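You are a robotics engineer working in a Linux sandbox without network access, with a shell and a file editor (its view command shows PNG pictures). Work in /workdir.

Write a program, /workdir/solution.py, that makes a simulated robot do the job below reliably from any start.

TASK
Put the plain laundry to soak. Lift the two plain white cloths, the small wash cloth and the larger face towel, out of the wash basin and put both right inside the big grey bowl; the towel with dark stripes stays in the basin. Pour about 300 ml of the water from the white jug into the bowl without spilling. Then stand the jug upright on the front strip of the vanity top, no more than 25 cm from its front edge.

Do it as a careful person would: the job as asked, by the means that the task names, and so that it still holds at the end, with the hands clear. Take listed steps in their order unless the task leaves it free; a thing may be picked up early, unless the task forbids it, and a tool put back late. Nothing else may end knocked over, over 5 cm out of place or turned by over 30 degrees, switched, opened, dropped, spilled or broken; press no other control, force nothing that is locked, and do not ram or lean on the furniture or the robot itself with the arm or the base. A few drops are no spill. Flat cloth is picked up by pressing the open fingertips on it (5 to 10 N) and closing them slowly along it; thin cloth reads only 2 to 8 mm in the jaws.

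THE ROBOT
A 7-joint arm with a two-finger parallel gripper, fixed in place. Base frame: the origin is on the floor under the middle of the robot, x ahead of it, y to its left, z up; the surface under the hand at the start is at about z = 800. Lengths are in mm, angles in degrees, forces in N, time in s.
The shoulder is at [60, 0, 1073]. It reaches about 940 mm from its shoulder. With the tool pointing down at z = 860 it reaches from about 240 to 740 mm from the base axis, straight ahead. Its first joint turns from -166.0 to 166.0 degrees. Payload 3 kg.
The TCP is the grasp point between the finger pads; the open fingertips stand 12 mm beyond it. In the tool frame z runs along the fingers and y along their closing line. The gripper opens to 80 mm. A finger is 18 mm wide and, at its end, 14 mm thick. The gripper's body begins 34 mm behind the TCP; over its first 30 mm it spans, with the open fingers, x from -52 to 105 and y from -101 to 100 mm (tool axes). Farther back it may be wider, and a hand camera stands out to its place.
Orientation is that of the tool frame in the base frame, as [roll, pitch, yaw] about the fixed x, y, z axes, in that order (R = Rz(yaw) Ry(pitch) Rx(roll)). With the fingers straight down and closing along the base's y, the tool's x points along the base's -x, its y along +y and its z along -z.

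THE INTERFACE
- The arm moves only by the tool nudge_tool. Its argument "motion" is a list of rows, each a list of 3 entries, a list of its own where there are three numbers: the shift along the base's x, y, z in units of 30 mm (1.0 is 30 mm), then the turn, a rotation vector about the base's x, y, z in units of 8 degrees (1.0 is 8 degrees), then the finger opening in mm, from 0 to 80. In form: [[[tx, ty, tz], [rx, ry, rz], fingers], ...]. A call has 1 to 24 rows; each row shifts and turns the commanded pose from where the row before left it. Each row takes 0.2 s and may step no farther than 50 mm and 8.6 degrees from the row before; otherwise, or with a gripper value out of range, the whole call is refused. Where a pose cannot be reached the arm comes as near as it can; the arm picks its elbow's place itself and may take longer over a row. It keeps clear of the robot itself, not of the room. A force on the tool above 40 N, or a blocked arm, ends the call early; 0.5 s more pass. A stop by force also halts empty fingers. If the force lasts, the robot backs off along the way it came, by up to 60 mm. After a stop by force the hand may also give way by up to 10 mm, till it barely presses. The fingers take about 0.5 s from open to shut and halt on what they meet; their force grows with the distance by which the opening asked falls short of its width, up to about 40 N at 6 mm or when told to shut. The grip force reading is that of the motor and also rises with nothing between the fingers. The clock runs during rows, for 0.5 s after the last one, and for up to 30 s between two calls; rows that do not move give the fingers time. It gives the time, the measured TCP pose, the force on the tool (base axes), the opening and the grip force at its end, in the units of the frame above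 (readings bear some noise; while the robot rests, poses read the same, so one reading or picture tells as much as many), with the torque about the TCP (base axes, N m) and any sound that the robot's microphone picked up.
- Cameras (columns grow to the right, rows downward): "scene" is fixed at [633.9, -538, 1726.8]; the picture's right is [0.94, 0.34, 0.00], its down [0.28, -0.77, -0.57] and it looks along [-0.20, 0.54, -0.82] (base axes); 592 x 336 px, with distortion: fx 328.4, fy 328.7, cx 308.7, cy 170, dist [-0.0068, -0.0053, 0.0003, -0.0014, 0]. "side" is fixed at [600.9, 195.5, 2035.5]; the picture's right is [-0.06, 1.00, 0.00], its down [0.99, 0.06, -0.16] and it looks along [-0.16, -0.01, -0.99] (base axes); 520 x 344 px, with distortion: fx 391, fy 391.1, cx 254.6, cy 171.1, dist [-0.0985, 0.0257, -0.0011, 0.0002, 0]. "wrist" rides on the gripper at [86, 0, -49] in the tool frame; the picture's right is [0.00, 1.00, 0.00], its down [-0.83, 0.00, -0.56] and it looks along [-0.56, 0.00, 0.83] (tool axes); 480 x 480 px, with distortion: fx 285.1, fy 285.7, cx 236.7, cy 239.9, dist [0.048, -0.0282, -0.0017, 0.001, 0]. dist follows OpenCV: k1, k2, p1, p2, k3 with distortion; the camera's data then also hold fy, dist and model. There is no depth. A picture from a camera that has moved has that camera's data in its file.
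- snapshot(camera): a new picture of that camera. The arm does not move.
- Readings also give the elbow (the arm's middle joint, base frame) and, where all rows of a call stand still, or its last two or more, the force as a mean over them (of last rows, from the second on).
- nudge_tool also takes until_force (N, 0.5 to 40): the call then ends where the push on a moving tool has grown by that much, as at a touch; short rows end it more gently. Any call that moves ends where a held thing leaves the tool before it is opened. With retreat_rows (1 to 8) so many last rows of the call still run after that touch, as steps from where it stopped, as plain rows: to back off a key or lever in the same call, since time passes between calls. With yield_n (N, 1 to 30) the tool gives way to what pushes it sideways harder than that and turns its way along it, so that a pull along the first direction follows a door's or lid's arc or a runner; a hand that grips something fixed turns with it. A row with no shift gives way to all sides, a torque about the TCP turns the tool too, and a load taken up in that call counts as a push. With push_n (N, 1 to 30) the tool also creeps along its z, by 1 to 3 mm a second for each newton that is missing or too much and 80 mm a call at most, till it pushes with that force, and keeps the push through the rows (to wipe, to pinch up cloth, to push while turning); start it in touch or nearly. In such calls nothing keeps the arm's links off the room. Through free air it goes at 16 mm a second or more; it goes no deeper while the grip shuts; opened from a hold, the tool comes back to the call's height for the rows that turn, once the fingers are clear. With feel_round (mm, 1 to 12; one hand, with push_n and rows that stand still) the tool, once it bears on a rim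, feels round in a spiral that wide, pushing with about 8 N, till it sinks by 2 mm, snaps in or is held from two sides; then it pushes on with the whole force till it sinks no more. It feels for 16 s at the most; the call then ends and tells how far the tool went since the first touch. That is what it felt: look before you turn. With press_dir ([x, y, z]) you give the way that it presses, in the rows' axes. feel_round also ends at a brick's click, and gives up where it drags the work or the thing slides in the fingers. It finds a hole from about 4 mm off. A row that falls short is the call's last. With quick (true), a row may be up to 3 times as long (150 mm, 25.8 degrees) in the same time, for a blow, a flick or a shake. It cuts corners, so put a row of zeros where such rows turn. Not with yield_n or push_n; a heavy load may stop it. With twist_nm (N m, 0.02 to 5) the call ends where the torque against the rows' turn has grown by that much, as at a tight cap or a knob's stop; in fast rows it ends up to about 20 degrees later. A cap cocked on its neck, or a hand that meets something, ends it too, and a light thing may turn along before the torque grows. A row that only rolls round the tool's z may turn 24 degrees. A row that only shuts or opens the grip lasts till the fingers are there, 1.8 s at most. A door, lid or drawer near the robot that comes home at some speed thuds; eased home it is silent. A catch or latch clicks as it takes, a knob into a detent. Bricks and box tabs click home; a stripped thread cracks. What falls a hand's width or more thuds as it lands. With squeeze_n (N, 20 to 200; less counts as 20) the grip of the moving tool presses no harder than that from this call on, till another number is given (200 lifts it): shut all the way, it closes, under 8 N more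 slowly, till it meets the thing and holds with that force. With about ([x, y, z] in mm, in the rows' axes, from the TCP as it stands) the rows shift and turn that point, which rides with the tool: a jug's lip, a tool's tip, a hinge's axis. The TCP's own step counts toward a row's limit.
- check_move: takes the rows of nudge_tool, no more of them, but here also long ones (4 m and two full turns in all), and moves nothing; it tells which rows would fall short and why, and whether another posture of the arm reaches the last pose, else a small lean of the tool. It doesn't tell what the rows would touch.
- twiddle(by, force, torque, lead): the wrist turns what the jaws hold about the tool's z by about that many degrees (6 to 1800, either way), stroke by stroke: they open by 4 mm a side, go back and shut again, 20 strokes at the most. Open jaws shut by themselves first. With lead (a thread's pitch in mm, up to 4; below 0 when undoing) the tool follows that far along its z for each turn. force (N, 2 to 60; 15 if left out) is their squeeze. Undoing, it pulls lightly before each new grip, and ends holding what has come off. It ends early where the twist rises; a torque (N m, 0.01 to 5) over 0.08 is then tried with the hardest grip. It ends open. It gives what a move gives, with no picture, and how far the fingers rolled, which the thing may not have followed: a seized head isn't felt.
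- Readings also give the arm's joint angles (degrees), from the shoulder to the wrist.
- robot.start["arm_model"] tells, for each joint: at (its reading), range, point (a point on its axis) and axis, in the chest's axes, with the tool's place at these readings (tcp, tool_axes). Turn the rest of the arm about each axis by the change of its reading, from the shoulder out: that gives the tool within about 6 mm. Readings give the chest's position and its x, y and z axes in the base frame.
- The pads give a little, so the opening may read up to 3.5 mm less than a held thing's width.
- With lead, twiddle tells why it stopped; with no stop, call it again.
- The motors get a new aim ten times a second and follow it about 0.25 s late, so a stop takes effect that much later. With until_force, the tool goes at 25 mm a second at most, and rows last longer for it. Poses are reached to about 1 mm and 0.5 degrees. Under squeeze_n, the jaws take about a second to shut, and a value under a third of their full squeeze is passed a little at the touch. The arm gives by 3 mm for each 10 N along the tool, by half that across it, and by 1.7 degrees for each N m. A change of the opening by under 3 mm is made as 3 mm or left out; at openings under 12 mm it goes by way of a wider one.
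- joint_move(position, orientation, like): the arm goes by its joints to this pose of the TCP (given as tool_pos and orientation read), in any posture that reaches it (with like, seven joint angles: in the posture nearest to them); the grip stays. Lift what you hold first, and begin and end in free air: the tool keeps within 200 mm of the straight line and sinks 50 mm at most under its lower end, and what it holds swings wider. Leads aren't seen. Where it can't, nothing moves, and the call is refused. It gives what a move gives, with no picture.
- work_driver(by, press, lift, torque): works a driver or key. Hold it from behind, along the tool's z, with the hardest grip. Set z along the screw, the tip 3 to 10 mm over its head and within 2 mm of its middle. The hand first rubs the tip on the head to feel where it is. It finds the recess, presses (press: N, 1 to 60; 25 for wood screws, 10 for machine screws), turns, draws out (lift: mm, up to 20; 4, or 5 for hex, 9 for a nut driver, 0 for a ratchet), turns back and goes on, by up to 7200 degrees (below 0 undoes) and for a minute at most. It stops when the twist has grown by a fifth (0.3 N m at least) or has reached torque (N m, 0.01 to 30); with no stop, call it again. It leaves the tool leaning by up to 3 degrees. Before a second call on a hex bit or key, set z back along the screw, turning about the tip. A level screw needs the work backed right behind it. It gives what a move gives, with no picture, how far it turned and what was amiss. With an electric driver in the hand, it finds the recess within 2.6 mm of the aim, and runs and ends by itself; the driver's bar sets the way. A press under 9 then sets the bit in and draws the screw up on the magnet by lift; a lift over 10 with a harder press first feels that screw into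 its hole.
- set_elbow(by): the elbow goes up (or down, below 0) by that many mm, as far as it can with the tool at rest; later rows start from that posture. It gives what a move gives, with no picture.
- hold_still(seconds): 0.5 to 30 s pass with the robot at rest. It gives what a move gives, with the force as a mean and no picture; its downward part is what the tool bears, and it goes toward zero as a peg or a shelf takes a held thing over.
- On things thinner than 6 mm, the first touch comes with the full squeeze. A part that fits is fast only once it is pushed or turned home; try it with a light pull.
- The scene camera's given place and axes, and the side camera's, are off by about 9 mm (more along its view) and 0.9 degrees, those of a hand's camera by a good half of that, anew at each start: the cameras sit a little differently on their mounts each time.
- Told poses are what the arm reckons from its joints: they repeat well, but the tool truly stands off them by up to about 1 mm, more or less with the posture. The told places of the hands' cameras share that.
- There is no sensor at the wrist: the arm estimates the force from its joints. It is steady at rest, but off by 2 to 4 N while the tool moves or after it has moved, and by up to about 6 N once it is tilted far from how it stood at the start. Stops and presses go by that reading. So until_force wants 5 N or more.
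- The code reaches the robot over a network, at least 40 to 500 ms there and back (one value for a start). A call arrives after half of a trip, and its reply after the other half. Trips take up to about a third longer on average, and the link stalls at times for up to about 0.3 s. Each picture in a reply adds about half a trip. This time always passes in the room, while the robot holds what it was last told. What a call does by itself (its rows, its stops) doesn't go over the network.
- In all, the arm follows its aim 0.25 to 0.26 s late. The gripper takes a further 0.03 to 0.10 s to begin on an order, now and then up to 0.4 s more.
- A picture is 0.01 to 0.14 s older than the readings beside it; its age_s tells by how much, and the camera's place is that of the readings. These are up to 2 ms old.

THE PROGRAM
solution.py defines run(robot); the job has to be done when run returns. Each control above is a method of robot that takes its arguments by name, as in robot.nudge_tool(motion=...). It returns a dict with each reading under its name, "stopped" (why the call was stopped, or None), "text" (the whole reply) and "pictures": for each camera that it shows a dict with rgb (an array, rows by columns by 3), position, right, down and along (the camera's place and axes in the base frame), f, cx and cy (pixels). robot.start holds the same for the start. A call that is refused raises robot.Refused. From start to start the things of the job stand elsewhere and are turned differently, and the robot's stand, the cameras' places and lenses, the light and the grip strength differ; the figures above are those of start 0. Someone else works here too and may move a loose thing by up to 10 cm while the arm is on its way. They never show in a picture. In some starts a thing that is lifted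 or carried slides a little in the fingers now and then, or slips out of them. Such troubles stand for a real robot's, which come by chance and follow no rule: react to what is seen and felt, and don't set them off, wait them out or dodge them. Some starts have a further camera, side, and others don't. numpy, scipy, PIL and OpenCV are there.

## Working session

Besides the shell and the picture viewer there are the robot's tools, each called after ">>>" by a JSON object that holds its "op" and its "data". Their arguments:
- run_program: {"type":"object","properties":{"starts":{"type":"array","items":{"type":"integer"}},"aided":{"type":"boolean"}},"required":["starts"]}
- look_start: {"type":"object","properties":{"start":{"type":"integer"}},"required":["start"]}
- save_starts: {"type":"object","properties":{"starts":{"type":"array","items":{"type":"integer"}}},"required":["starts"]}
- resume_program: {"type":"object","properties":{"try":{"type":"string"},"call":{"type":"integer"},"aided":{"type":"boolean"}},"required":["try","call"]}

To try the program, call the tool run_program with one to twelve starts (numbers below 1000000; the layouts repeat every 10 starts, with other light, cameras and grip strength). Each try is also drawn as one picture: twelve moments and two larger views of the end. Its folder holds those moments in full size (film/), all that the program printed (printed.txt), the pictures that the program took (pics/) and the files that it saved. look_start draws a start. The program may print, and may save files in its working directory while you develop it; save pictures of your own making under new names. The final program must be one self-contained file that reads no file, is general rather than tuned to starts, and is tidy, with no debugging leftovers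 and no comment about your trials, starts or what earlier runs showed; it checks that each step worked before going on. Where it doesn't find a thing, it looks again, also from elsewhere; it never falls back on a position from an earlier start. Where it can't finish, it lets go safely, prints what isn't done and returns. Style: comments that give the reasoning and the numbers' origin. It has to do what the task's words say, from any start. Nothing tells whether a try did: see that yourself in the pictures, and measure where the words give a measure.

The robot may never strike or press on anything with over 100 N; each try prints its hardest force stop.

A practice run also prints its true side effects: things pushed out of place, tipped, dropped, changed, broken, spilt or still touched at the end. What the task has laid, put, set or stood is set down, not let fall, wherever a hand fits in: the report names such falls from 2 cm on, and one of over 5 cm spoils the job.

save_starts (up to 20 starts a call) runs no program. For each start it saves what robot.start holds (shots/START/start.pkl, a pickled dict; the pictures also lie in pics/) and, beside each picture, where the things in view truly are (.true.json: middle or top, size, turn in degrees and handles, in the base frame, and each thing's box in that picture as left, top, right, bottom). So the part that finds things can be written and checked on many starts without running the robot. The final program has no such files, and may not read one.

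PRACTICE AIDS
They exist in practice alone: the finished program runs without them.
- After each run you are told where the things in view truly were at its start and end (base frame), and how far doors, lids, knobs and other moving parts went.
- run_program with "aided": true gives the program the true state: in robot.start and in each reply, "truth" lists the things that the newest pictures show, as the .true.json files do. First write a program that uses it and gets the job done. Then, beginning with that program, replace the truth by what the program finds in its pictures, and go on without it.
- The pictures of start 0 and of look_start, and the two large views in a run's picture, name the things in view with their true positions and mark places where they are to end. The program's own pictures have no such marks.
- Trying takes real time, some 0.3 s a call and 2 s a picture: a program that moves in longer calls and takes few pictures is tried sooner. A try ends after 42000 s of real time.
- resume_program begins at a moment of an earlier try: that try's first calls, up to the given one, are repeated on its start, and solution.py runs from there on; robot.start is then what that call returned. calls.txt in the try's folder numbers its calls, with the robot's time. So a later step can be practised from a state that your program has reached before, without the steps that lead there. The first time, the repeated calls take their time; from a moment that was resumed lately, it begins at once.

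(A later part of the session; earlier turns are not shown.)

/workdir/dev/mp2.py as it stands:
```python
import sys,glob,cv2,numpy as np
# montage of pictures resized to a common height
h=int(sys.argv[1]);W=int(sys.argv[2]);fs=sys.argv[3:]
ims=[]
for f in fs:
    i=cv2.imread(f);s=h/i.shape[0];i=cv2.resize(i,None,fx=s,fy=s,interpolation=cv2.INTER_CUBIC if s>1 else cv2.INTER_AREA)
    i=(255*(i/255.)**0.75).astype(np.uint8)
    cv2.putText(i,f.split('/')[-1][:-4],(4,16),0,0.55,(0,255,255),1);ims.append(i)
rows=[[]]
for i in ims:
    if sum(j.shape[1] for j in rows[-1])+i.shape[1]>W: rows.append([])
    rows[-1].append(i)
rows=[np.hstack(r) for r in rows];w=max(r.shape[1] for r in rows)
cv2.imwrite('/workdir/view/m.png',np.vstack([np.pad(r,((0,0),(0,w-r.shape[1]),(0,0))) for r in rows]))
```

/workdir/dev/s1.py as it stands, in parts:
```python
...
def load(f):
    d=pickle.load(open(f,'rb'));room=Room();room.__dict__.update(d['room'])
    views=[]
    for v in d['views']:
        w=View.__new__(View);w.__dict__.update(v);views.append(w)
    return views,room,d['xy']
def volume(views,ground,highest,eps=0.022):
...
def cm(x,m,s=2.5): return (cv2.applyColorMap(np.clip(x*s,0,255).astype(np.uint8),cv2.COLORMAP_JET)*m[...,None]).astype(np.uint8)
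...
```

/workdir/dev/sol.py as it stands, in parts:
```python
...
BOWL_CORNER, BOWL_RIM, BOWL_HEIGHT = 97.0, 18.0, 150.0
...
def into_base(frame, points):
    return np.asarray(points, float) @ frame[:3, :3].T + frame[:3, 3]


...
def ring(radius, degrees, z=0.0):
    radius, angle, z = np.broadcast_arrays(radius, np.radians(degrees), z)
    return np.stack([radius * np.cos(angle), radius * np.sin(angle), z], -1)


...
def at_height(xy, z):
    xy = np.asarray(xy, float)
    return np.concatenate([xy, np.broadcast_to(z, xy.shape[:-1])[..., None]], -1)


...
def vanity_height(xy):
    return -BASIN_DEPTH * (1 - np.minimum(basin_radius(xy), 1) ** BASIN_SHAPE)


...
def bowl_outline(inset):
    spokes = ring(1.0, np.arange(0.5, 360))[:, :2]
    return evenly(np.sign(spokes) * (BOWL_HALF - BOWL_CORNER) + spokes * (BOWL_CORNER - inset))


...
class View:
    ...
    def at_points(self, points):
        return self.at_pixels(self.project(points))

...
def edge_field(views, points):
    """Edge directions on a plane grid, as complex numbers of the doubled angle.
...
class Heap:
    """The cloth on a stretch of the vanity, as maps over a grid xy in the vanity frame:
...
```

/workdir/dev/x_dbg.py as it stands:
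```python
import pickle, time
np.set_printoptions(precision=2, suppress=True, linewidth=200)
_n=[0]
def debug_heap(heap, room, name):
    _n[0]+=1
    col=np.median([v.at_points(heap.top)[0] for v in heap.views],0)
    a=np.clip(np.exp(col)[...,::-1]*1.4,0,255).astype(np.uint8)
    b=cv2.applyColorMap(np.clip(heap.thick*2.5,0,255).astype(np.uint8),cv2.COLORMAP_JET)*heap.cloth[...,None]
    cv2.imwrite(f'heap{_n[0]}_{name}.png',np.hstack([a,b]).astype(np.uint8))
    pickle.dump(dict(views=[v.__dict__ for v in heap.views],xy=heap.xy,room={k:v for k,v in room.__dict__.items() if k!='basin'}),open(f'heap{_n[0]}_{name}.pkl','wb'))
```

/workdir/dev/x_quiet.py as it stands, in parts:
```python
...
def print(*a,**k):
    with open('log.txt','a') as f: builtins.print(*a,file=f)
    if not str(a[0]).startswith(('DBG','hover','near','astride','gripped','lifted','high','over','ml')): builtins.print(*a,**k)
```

>>> {"op": "run_program", "data": {"starts": [40,42,44,46,48,49]}}

```text
start 40: the program ran to its end; ended at 164 s after 86 calls; force stops 0; side effects: none; picture: runs/013_start40/film.png
truly, at the start (base frame, mm): small wash cloth middle [757.0, 257.0, 725.0], its own corners [[728.0, 151.0, 768.0], [799.0, 206.0, 733.0], [744.0, 366.0, 705.0], [779.0, 371.0, 703.0]], 26% lying open; soaking bowl middle [438.0, -58.0, 885.0], turned -89.0 degrees; white face towel middle [745.0, 305.0, 732.0], its own corners [[851.0, 358.0, 767.0], [753.0, 374.0, 716.0], [608.0, 283.0, 729.0], [623.0, 344.0, 721.0]], 21% lying open; white jug middle [416.0, 364.0, 882.0], turned -131.0 degrees; front strip of the vanity top top [383.0, 191.0, 810.0], turned -89.0 degrees
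truly, at the end (base frame, mm): small wash cloth middle [404.0, -57.0, 851.0], its own corners [[428.0, -107.0, 849.0], [437.0, -100.0, 821.0], [377.0, 2.0, 824.0], [396.0, -84.0, 816.0]], 15% lying open; soaking bowl middle [435.0, -59.0, 885.0], turned -89.0 degrees; white face towel middle [396.0, -42.0, 843.0], its own corners [[433.0, -126.0, 817.0], [432.0, 3.0, 816.0], [363.0, -85.0, 816.0], [369.0, -60.0, 825.0]], 18% lying open; white jug middle [416.0, 364.0, 882.0], turned -131.0 degrees; front strip of the vanity top top [383.0, 191.0, 810.0], turned -89.0 degrees
truly, parts that move: tap lever turns from 0 (shut) to 25 (open) degrees: -0 at the start, -0 to -0 on the way, -0 at the end; tap swivel turns from -45 (shut) to 45 (open) degrees: 31 at the start, 31 to 31 on the way, 31 at the end; hand wash pump slides from 0 (shut) to 11 (open) mm: -0 at the start, -0 to -0 on the way, -0 at the end
done 163.8 1484

start 42: the program ran to its end; ended at 184 s after 96 calls; force stops 0; side effects: none; picture: runs/013_start42/film.png
truly, at the start (base frame, mm): small wash cloth middle [852.0, 84.0, 709.0], its own corners [[814.0, -19.0, 752.0], [890.0, 29.0, 717.0], [849.0, 194.0, 689.0], [884.0, 196.0, 687.0]], 26% lying open; soaking bowl middle [507.0, -202.0, 869.0], turned -94.0 degrees; white face towel middle [845.0, 133.0, 716.0], its own corners [[955.0, 176.0, 751.0], [859.0, 201.0, 700.0], [707.0, 122.0, 713.0], [726.0, 182.0, 705.0]], 21% lying open; white jug middle [527.0, 242.0, 866.0], turned 90.0 degrees; front strip of the vanity top top [475.0, 50.0, 794.0], turned -94.0 degrees
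truly, at the end (base frame, mm): small wash cloth middle [516.0, -243.0, 845.0], its own corners [[558.0, -219.0, 848.0], [482.0, -254.0, 803.0], [460.0, -199.0, 865.0], [542.0, -176.0, 844.0]], 18% lying open; soaking bowl middle [507.0, -202.0, 869.0], turned -94.0 degrees; white face towel middle [493.0, -196.0, 823.0], its own corners [[524.0, -136.0, 810.0], [499.0, -238.0, 800.0], [475.0, -135.0, 803.0], [471.0, -213.0, 800.0]], 13% lying open; white jug middle [527.0, 242.0, 866.0], turned 90.0 degrees; front strip of the vanity top top [475.0, 50.0, 794.0], turned -94.0 degrees; patterned pull-over jacket middle [932.0, 42.0, 1386.0], its own corners (two of the hem, then the upper outer ends) [[942.0, 272.0, 1059.0], [901.0, -196.0, 1058.0], [899.0, -212.0, 1635.0], [976.0, 287.0, 1629.0]], the middle of its top edge [939.0, 41.0, 1760.0], 12% lying open
truly, parts that move: dryer switch slides from 0 (shut) to 12 (open) mm: -0 at the start, -0 to -0 on the way, -0 at the end; tap lever turns from 0 (shut) to 25 (open) degrees: -0 at the start, -0 to -0 on the way, -0 at the end; tap swivel turns from -45 (shut) to 45 (open) degrees: 31 at the start, 31 to 31 on the way, 31 at the end; hand wash pump slides from 0 (shut) to 11 (open) mm: -0 at the start, -0 to -0 on the way, -0 at the end
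done 183.2 1588

start 44: the program ran to its end; ended at 94 s after 57 calls; force stops 0; side effects: none; picture: runs/013_start44/film.png
truly, at the start (base frame, mm): small wash cloth middle [781.0, 55.0, 715.0], its own corners [[742.0, -48.0, 758.0], [818.0, 0.0, 722.0], [779.0, 165.0, 694.0], [814.0, 166.0, 693.0]], 26% lying open; soaking bowl middle [433.0, -228.0, 874.0], turned -95.0 degrees; white face towel middle [775.0, 104.0, 722.0], its own corners [[885.0, 146.0, 756.0], [789.0, 172.0, 705.0], [636.0, 94.0, 719.0], [656.0, 154.0, 711.0]], 21% lying open; white jug middle [392.0, 117.0, 872.0], turned -6.0 degrees; front strip of the vanity top top [403.0, 25.0, 799.0], turned -95.0 degrees; rubber basin plug middle [555.0, -393.0, 815.0], turned -95.0 degrees
truly, at the end (base frame, mm): small wash cloth middle [550.0, -142.0, 897.0], its own corners [[519.0, -151.0, 806.0], [562.0, -158.0, 888.0], [512.0, -77.0, 943.0], [569.0, -107.0, 951.0]], 13% lying open; soaking bowl middle [433.0, -228.0, 874.0], turned -95.0 degrees; white face towel middle [554.0, -120.0, 908.0], its own corners [[603.0, -146.0, 853.0], [545.0, -64.0, 839.0], [463.0, -136.0, 812.0], [526.0, -148.0, 810.0]], 15% lying open; white jug middle [392.0, 117.0, 872.0], turned -6.0 degrees; front strip of the vanity top top [403.0, 25.0, 799.0], turned -95.0 degrees; patterned pull-over jacket middle [861.0, 12.0, 1391.0], its own corners (two of the hem, then the upper outer ends) [[872.0, 242.0, 1064.0], [827.0, -226.0, 1064.0], [825.0, -242.0, 1640.0], [907.0, 257.0, 1635.0]], the middle of its top edge [867.0, 11.0, 1766.0], 12% lying open
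truly, parts that move: dryer switch slides from 0 (shut) to 12 (open) mm: -0 at the start, -0 to -0 on the way, -0 at the end; tap lever turns from 0 (shut) to 25 (open) degrees: -0 at the start, -0 to -0 on the way, -0 at the end; tap swivel turns from -45 (shut) to 45 (open) degrees: 31 at the start, 31 to 31 on the way, 31 at the end; hand wash pump slides from 0 (shut) to 11 (open) mm: -0 at the start, -0 to -0 on the way, -0 at the end
done 93.4 700

start 46: the program ran to its end; ended at 162 s after 96 calls; force stops 0; side effects: none; picture: runs/013_start46/film.png
truly, at the start (base frame, mm): small wash cloth middle [540.0, 603.0, 716.0], its own corners [[585.0, 504.0, 759.0], [605.0, 591.0, 724.0], [460.0, 679.0, 696.0], [484.0, 705.0, 694.0]], 26% lying open; soaking bowl middle [497.0, 157.0, 876.0], turned -49.0 degrees; white face towel middle [500.0, 633.0, 723.0], its own corners [[547.0, 741.0, 758.0], [462.0, 691.0, 707.0], [410.0, 528.0, 720.0], [381.0, 584.0, 712.0]], 21% lying open; white jug middle [189.0, 539.0, 873.0], turned 83.0 degrees; rubber basin plug middle [701.0, 128.0, 816.0], turned -49.0 degrees; bar of soap middle [761.0, 48.0, 825.0], turned -49.0 degrees
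truly, at the end (base frame, mm): small wash cloth middle [494.0, 157.0, 873.0], its own corners [[450.0, 132.0, 865.0], [527.0, 172.0, 863.0], [428.0, 185.0, 836.0], [500.0, 142.0, 871.0]], 16% lying open; soaking bowl middle [497.0, 157.0, 876.0], turned -49.0 degrees; white face towel middle [493.0, 139.0, 829.0], its own corners [[527.0, 136.0, 820.0], [509.0, 243.0, 807.0], [443.0, 126.0, 807.0], [559.0, 161.0, 828.0]], 15% lying open; white jug middle [189.0, 539.0, 873.0], turned 83.0 degrees; front strip of the vanity top top [296.0, 313.0, 801.0], turned -49.0 degrees; patterned pull-over jacket middle [626.0, 630.0, 1393.0], its own corners (two of the hem, then the upper outer ends) [[471.0, 800.0, 1066.0], [772.0, 439.0, 1065.0], [782.0, 426.0, 1642.0], [484.0, 835.0, 1636.0]], the middle of its top edge [632.0, 634.0, 1767.0], 12% lying open
truly, parts that move: tap lever turns from 0 (shut) to 25 (open) degrees: -0 at the start, -0 to -0 on the way, -0 at the end; tap swivel turns from -45 (shut) to 45 (open) degrees: 31 at the start, 31 to 31 on the way, 31 at the end
done 161.6 1439

start 48: the program ran to its end; ended at 115 s after 67 calls; force stops 0; side effects: none; picture: runs/013_start48/film.png
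truly, at the start (base frame, mm): small wash cloth middle [759.0, 148.0, 711.0], its own corners [[728.0, 43.0, 754.0], [800.0, 96.0, 718.0], [749.0, 258.0, 690.0], [784.0, 262.0, 689.0]], 26% lying open; soaking bowl middle [433.0, -159.0, 870.0], turned -90.0 degrees; white face towel middle [749.0, 197.0, 717.0], its own corners [[856.0, 247.0, 752.0], [759.0, 265.0, 701.0], [612.0, 177.0, 714.0], [628.0, 238.0, 707.0]], 21% lying open; white jug middle [328.0, 252.0, 868.0], turned -29.0 degrees; front strip of the vanity top top [385.0, 91.0, 795.0], turned -90.0 degrees
truly, at the end (base frame, mm): small wash cloth middle [617.0, -33.0, 814.0], its own corners [[657.0, -77.0, 803.0], [650.0, -73.0, 797.0], [543.0, -30.0, 798.0], [639.0, 18.0, 795.0]], 21% lying open; soaking bowl middle [433.0, -159.0, 870.0], turned -90.0 degrees; white face towel middle [408.0, -154.0, 826.0], its own corners [[437.0, -160.0, 802.0], [413.0, -129.0, 820.0], [406.0, -106.0, 801.0], [354.0, -188.0, 802.0]], 14% lying open; white jug middle [328.0, 252.0, 868.0], turned -29.0 degrees; front strip of the vanity top top [385.0, 91.0, 795.0], turned -90.0 degrees; dryer switch middle [684.0, 607.0, 1180.0], slid to -0.0 (shut 0.0, open 12.0); dryer cord middle [728.0, 633.0, 1111.0]; hair dryer middle [715.0, 627.0, 1196.0], turned -90.0 degrees; tap lever middle [911.0, 294.0, 952.0], turned to -0.0 degrees (shut 0.0, open 25.0); dryer plug middle [584.0, 677.0, 1247.0], turned 0.0 degrees; striped hand towel middle [709.0, 322.0, 702.0], its own corners [[828.0, 322.0, 712.0], [810.0, 277.0, 699.0], [799.0, 393.0, 706.0], [714.0, 378.0, 716.0]], 18% lying open; tap swivel middle [941.0, 276.0, 927.0], turned to 31.0 degrees (shut -45.0, open 45.0); hand wash pump middle [954.0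, 535.0, 1065.0], slid to -0.0 (shut 0.0, open 11.0)
truly, parts that move: dryer switch slides from 0 (shut) to 12 (open) mm: -0 at the start, -0 to -0 on the way, -0 at the end; tap lever turns from 0 (shut) to 25 (open) degrees: -0 at the start, -0 to -0 on the way, -0 at the end; tap swivel turns from -45 (shut) to 45 (open) degrees: 31 at the start, 31 to 31 on the way, 31 at the end; hand wash pump slides from 0 (shut) to 11 (open) mm: -0 at the start, -0 to -0 on the way, -0 at the end
FAILED GiveUp('the arm finds no free way to reach the cloth')
done 114.9 1118

start 49: the program ran to its end; ended at 88 s after 56 calls; force stops 0; side effects: none; picture: runs/013_start49/film.png
truly, at the start (base frame, mm): small wash cloth middle [564.0, -539.0, 715.0], its own corners [[464.0, -583.0, 758.0], [551.0, -604.0, 723.0], [641.0, -461.0, 695.0], [667.0, -485.0, 693.0]], 26% lying open; soaking bowl middle [118.0, -489.0, 875.0], turned -140.0 degrees; white face towel middle [595.0, -500.0, 722.0], its own corners [[702.0, -550.0, 757.0], [653.0, -463.0, 706.0], [491.0, -408.0, 719.0], [548.0, -381.0, 711.0]], 21% lying open; white jug middle [361.0, -190.0, 872.0], turned 31.0 degrees; front strip of the vanity top top [278.0, -290.0, 800.0], turned -140.0 degrees
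truly, at the end (base frame, mm): small wash cloth middle [271.0, -509.0, 906.0], its own corners [[240.0, -518.0, 806.0], [254.0, -530.0, 948.0], [267.0, -469.0, 814.0], [293.0, -520.0, 900.0]], 12% lying open; soaking bowl middle [118.0, -489.0, 875.0], turned -140.0 degrees; white face towel middle [242.0, -523.0, 894.0], its own corners [[328.0, -467.0, 896.0], [278.0, -481.0, 960.0], [238.0, -535.0, 806.0], [242.0, -496.0, 806.0]], 17% lying open; white jug middle [361.0, -190.0, 872.0], turned 31.0 degrees; front strip of the vanity top top [278.0, -290.0, 800.0], turned -140.0 degrees; patterned pull-over jacket middle [589.0, -626.0, 1392.0], its own corners (two of the hem, then the upper outer ends) [[762.0, -474.0, 1065.0], [396.0, -768.0, 1064.0], [382.0, -778.0, 1641.0], [797.0, -488.0, 1635.0]], the middle of its top edge [593.0, -632.0, 1766.0], 12% lying open
truly, parts that move: tap lever turns from 0 (shut) to 25 (open) degrees: -0 at the start, -0 to -0 on the way, -0 at the end; tap swivel turns from -45 (shut) to 45 (open) degrees: 31 at the start, 31 to 31 on the way, 31 at the end
done 87.2 741
```

```bash
cd /workdir; for s in 40 42 44 46 48 49; do echo == $s $(grep -E "plain|DBG bowl|pinched" runs/013_start$s/log.txt | cut -c5-40 | tr '\n' ';'); done; cat > dev/s3.py <<'EOF'
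from s1 import *
sol.print=lambda *a:None
rows=[]
for f in sys.argv[1:]:
    views,room,xy=load(f);heap=Heap(views,room,xy,200)
    pts=into_base(room.vanity,at_height(xy,150.))
    ims=[cv2.resize(np.clip(np.exp(v.log)[...,::-1]*1.5,0,255).astype(np.uint8)[40:440,40:440],(221,221),interpolation=cv2.INTER_AREA) for v in views[1::2]]
    ims.append(np.clip(np.exp(np.median([v.at_points(pts)[0] for v in views],0))[...,::-1]*1.5,0,255).astype(np.uint8))
    bare=into_base(room.vanity, at_height(xy, vanity_height(xy)))
    lifts,rays,A,B=volume(views,bare,200)
    ims.append(cm(lifts[B.argmax(0)],B.max(0)-np.maximum(np.median(B,0),0)>0.06,1.3))
    ims.append(cm(heap.thick,heap.cloth))
    rows.append(np.hstack(ims))
cv2.imwrite('/workdir/view/m.png',cv2.resize(np.vstack(rows),None,fx=1.2,fy=1.2))
EOF
cat src/*.py dev/x_dbg.py > dev/sol.py; ls runs/013*/*bowl.pkl; cd dev; python s3.py ../runs/013_start4[49]/*bowl.pkl ../runs/013_start48/*bowl.pkl ../runs/013_start40/*bowl.pkl
```

```text
== 40 plain 23274.0 63828.0;pinched 62.0 22.7 [-0.9 0.2 -8.66;plain 432.0 34362.0;bowl 4635.0 6327.0;pinched 117.7 13.4 [-0. 0.8 -0.5;plain 2061.0 38484.0;bowl 0.0 9396.0;
== 42 plain 23211.0 63594.0;pinched 59.3 17.8 [ -0.52 0.28 -10;plain 13041.0 47700.0;pinched 96.6 8.2 [ -1.15 -0.78 -23.;plain 5508.0 41355.0;pinched 138.3 10.0 [ 0.15 -0.34 -0.9;plain 378.0 36081.0;bowl 0.0 22491.0;
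== 44 plain 23031.0 63549.0;pinched 56.6 21.2 [ -0.91 1.47 -10;plain 603.0 35406.0;bowl 162.0 12330.0;
== 46 plain 22698.0 64332.0;pinched 51.5 15.2 [-0.7 1. -7.14;plain 21501.0 60201.0;pinched 81.5 7.0 [ -0.15 -0.2 -14.;plain 12690.0 48726.0;pinched 121.0 15.6 [-0.15 -0.3 -9.5;plain 1125.0 36702.0;bowl 0.0 15372.0;
== 48 plain 25479.0 66132.0;pinched 56.9 20.5 [ 0.6 0.83 -7.3 ;plain 14157.0 51849.0;pinched 90.7 9.5 [ 0.5 -0.94 -12.;plain 3528.0 39024.0;
== 49 plain 22410.0 62631.0;pinched 54.5 15.6 [-1. 0.22 -7.73;plain 576.0 37170.0;bowl 981.0 17937.0;
runs/013_start40/heap3_bowl.pkl
runs/013_start40/heap5_bowl.pkl
runs/013_start42/heap5_bowl.pkl
runs/013_start44/heap3_bowl.pkl
runs/013_start46/heap5_bowl.pkl
runs/013_start49/heap3_bowl.pklTraceback (most recent call last):
  File "/workdir/dev/s3.py", line 5, in <module>
    views,room,xy=load(f);heap=Heap(views,room,xy,200)
                  ~~~~^^^
  File "/workdir/dev/s1.py", line 4, in load
    d=pickle.load(open(f,'rb'));room=Room();room.__dict__.update(d['room'])
                  ~~~~^^^^^^^^
FileNotFoundError: [Errno 2] No such file or directory: '../runs/013_start48/*bowl.pkl'
```

View /workdir/view/m.png

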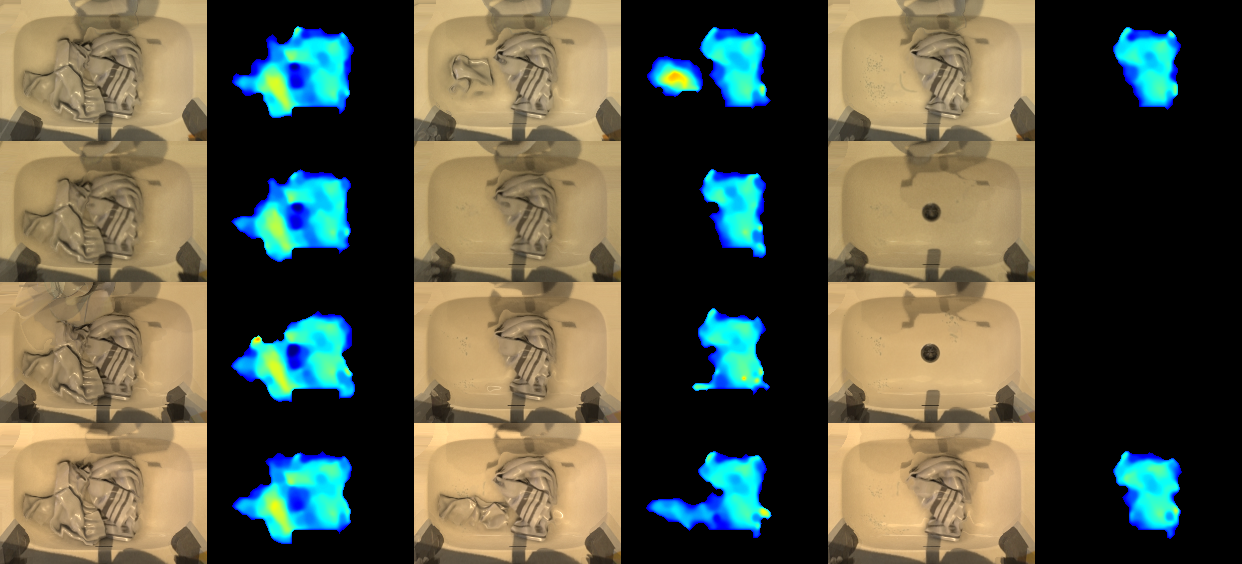

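```bash
cd /workdir/dev; python s3.py ../runs/013_start4[49]/*bowl.pkl ../runs/013_start40/*bowl.pkl; cp ../view/m.png ../view/m1.png; python mp2.py 300 1326 $(ls ../runs/013_start48/pics/*wrist.png | tail -4 | head -2) ../runs/013_start48/heap3_basin.png >/dev/null; python mp2.py 265 1326 $(ls ../runs/013_start48/pics/*wrist.png | tail -4 | head -2) ../runs/013_start48/heap3_basin.png; python -c "
import cv2,numpy as np
a=cv2.imread('../view/m1.png');b=cv2.imread('../view/m.png');w=max(a.shape[1],b.shape[1])
cv2.imwrite('../view/m.png',np.vstack([np.pad(r,((0,0),(0,w-r.shape[1]),(0,0))) for r in (a,b)]))"
```

```text
(no output)
```

View /workdir/view/m.png

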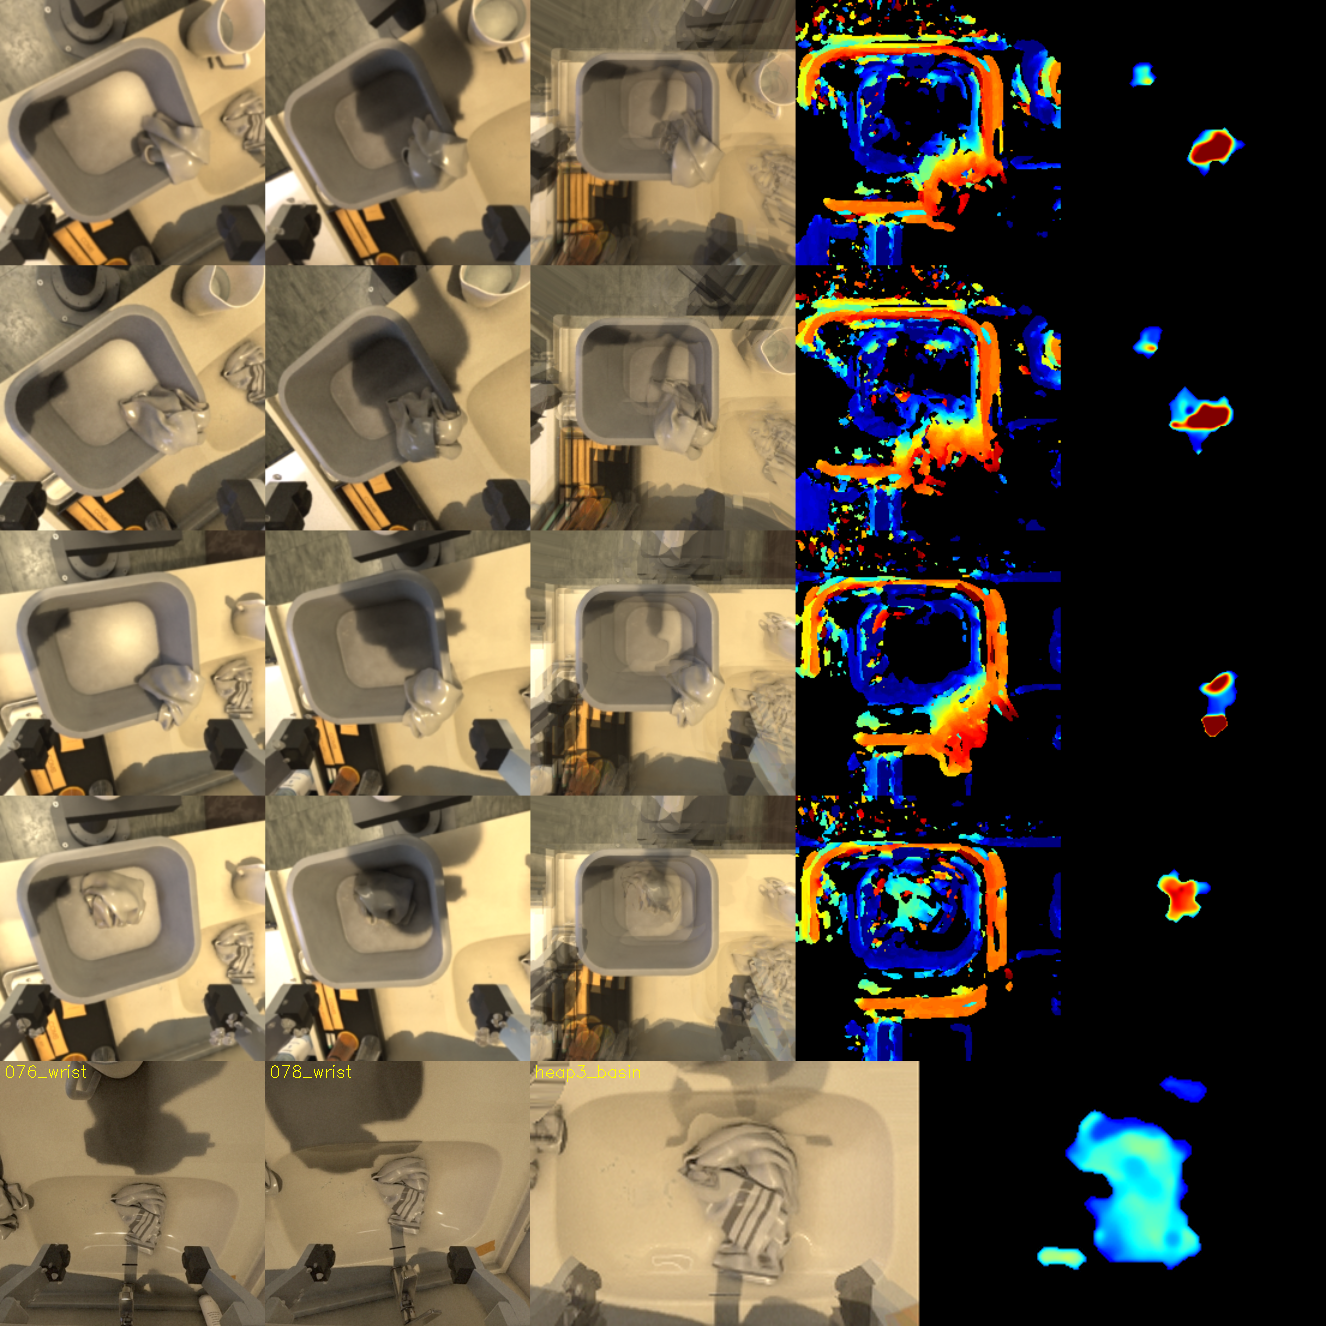

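```bash
cd /workdir/dev; cat > s4.py <<'EOF'
from s1 import *
sol.print=lambda *a:None
def rimvis(views,room):
    spokes = ring(1.0, np.arange(0.5, 360))[:, :2]
    mid=bowl_outline(BOWL_RIM/2)
    t=np.gradient(mid,axis=0);n=t[:,::-1]*[1,-1]/np.linalg.norm(t,axis=1)[:,None]
    off=np.arange(-24,25,3.)
    pts=into_base(room.bowl,at_height(mid[None]+off[:,None,None]*n[None],BOWL_HEIGHT))
    f=edge_field(views,pts).real
    f=ndimage.uniform_filter1d(f,15,axis=1,mode='wrap')
    return f,mid
ims=[]
for f in sorted(glob.glob('../runs/01[013]*/*bowl.pkl')):
    views,room,xy=load(f);F,mid=rimvis(views,room)
    inner,outer=F[4:7].max(0),F[10:13].max(0)
    print(f[8:],'%.2f %.2f sum %.2f max %.2f'%(inner.min(),outer.min(),(inner+outer).min()/2,np.maximum(inner,outer).min()),(((inner+outer)/2)<0.3).sum()*2)
    ims+=[cm(F*100+100,np.ones_like(F),1.27),np.zeros((3,F.shape[1],3),np.uint8)]
cv2.imwrite('/workdir/view/m.png',cv2.resize(np.vstack(ims),None,fx=2,fy=2))
EOF
python s4.py
```

```text
010_start10/heap2_bowl.pkl 0.71 0.71 sum 0.71 max 0.71 0
010_start10/heap4_bowl.pkl 0.68 0.70 sum 0.69 max 0.70 0
010_start12/heap2_bowl.pkl 0.71 0.71 sum 0.71 max 0.71 0
010_start12/heap4_bowl.pkl 0.71 0.58 sum 0.69 max 0.71 0
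010_start17/heap2_bowl.pkl 0.72 0.71 sum 0.71 max 0.72 0
010_start17/heap4_bowl.pkl 0.72 0.70 sum 0.71 max 0.72 0
010_start19/heap2_bowl.pkl 0.64 0.00 sum 0.38 max 0.64 0
010_start19/heap4_bowl.pkl 0.49 0.00 sum 0.29 max 0.49 2
011_start20/heap4_bowl.pkl 0.69 0.67 sum 0.69 max 0.70 0
011_start21/heap3_bowl.pkl 0.62 0.00 sum 0.32 max 0.62 0
011_start23/heap4_bowl.pkl 0.56 0.00 sum 0.33 max 0.56 0
011_start25/heap4_bowl.pkl 0.33 0.00 sum 0.17 max 0.33 22
013_start40/heap3_bowl.pkl 0.06 -0.20 sum -0.04 max 0.06 64
013_start40/heap5_bowl.pkl 0.72 0.69 sum 0.71 max 0.72 0
013_start42/heap5_bowl.pkl 0.72 0.06 sum 0.43 max 0.72 0
013_start44/heap3_bowl.pkl -0.23 -0.25 sum -0.23 max -0.23 96
013_start46/heap5_bowl.pkl 0.72 -0.00 sum 0.41 max 0.72 0
013_start49/heap3_bowl.pkl -0.07 0.00 sum 0.03 max 0.06 138
```

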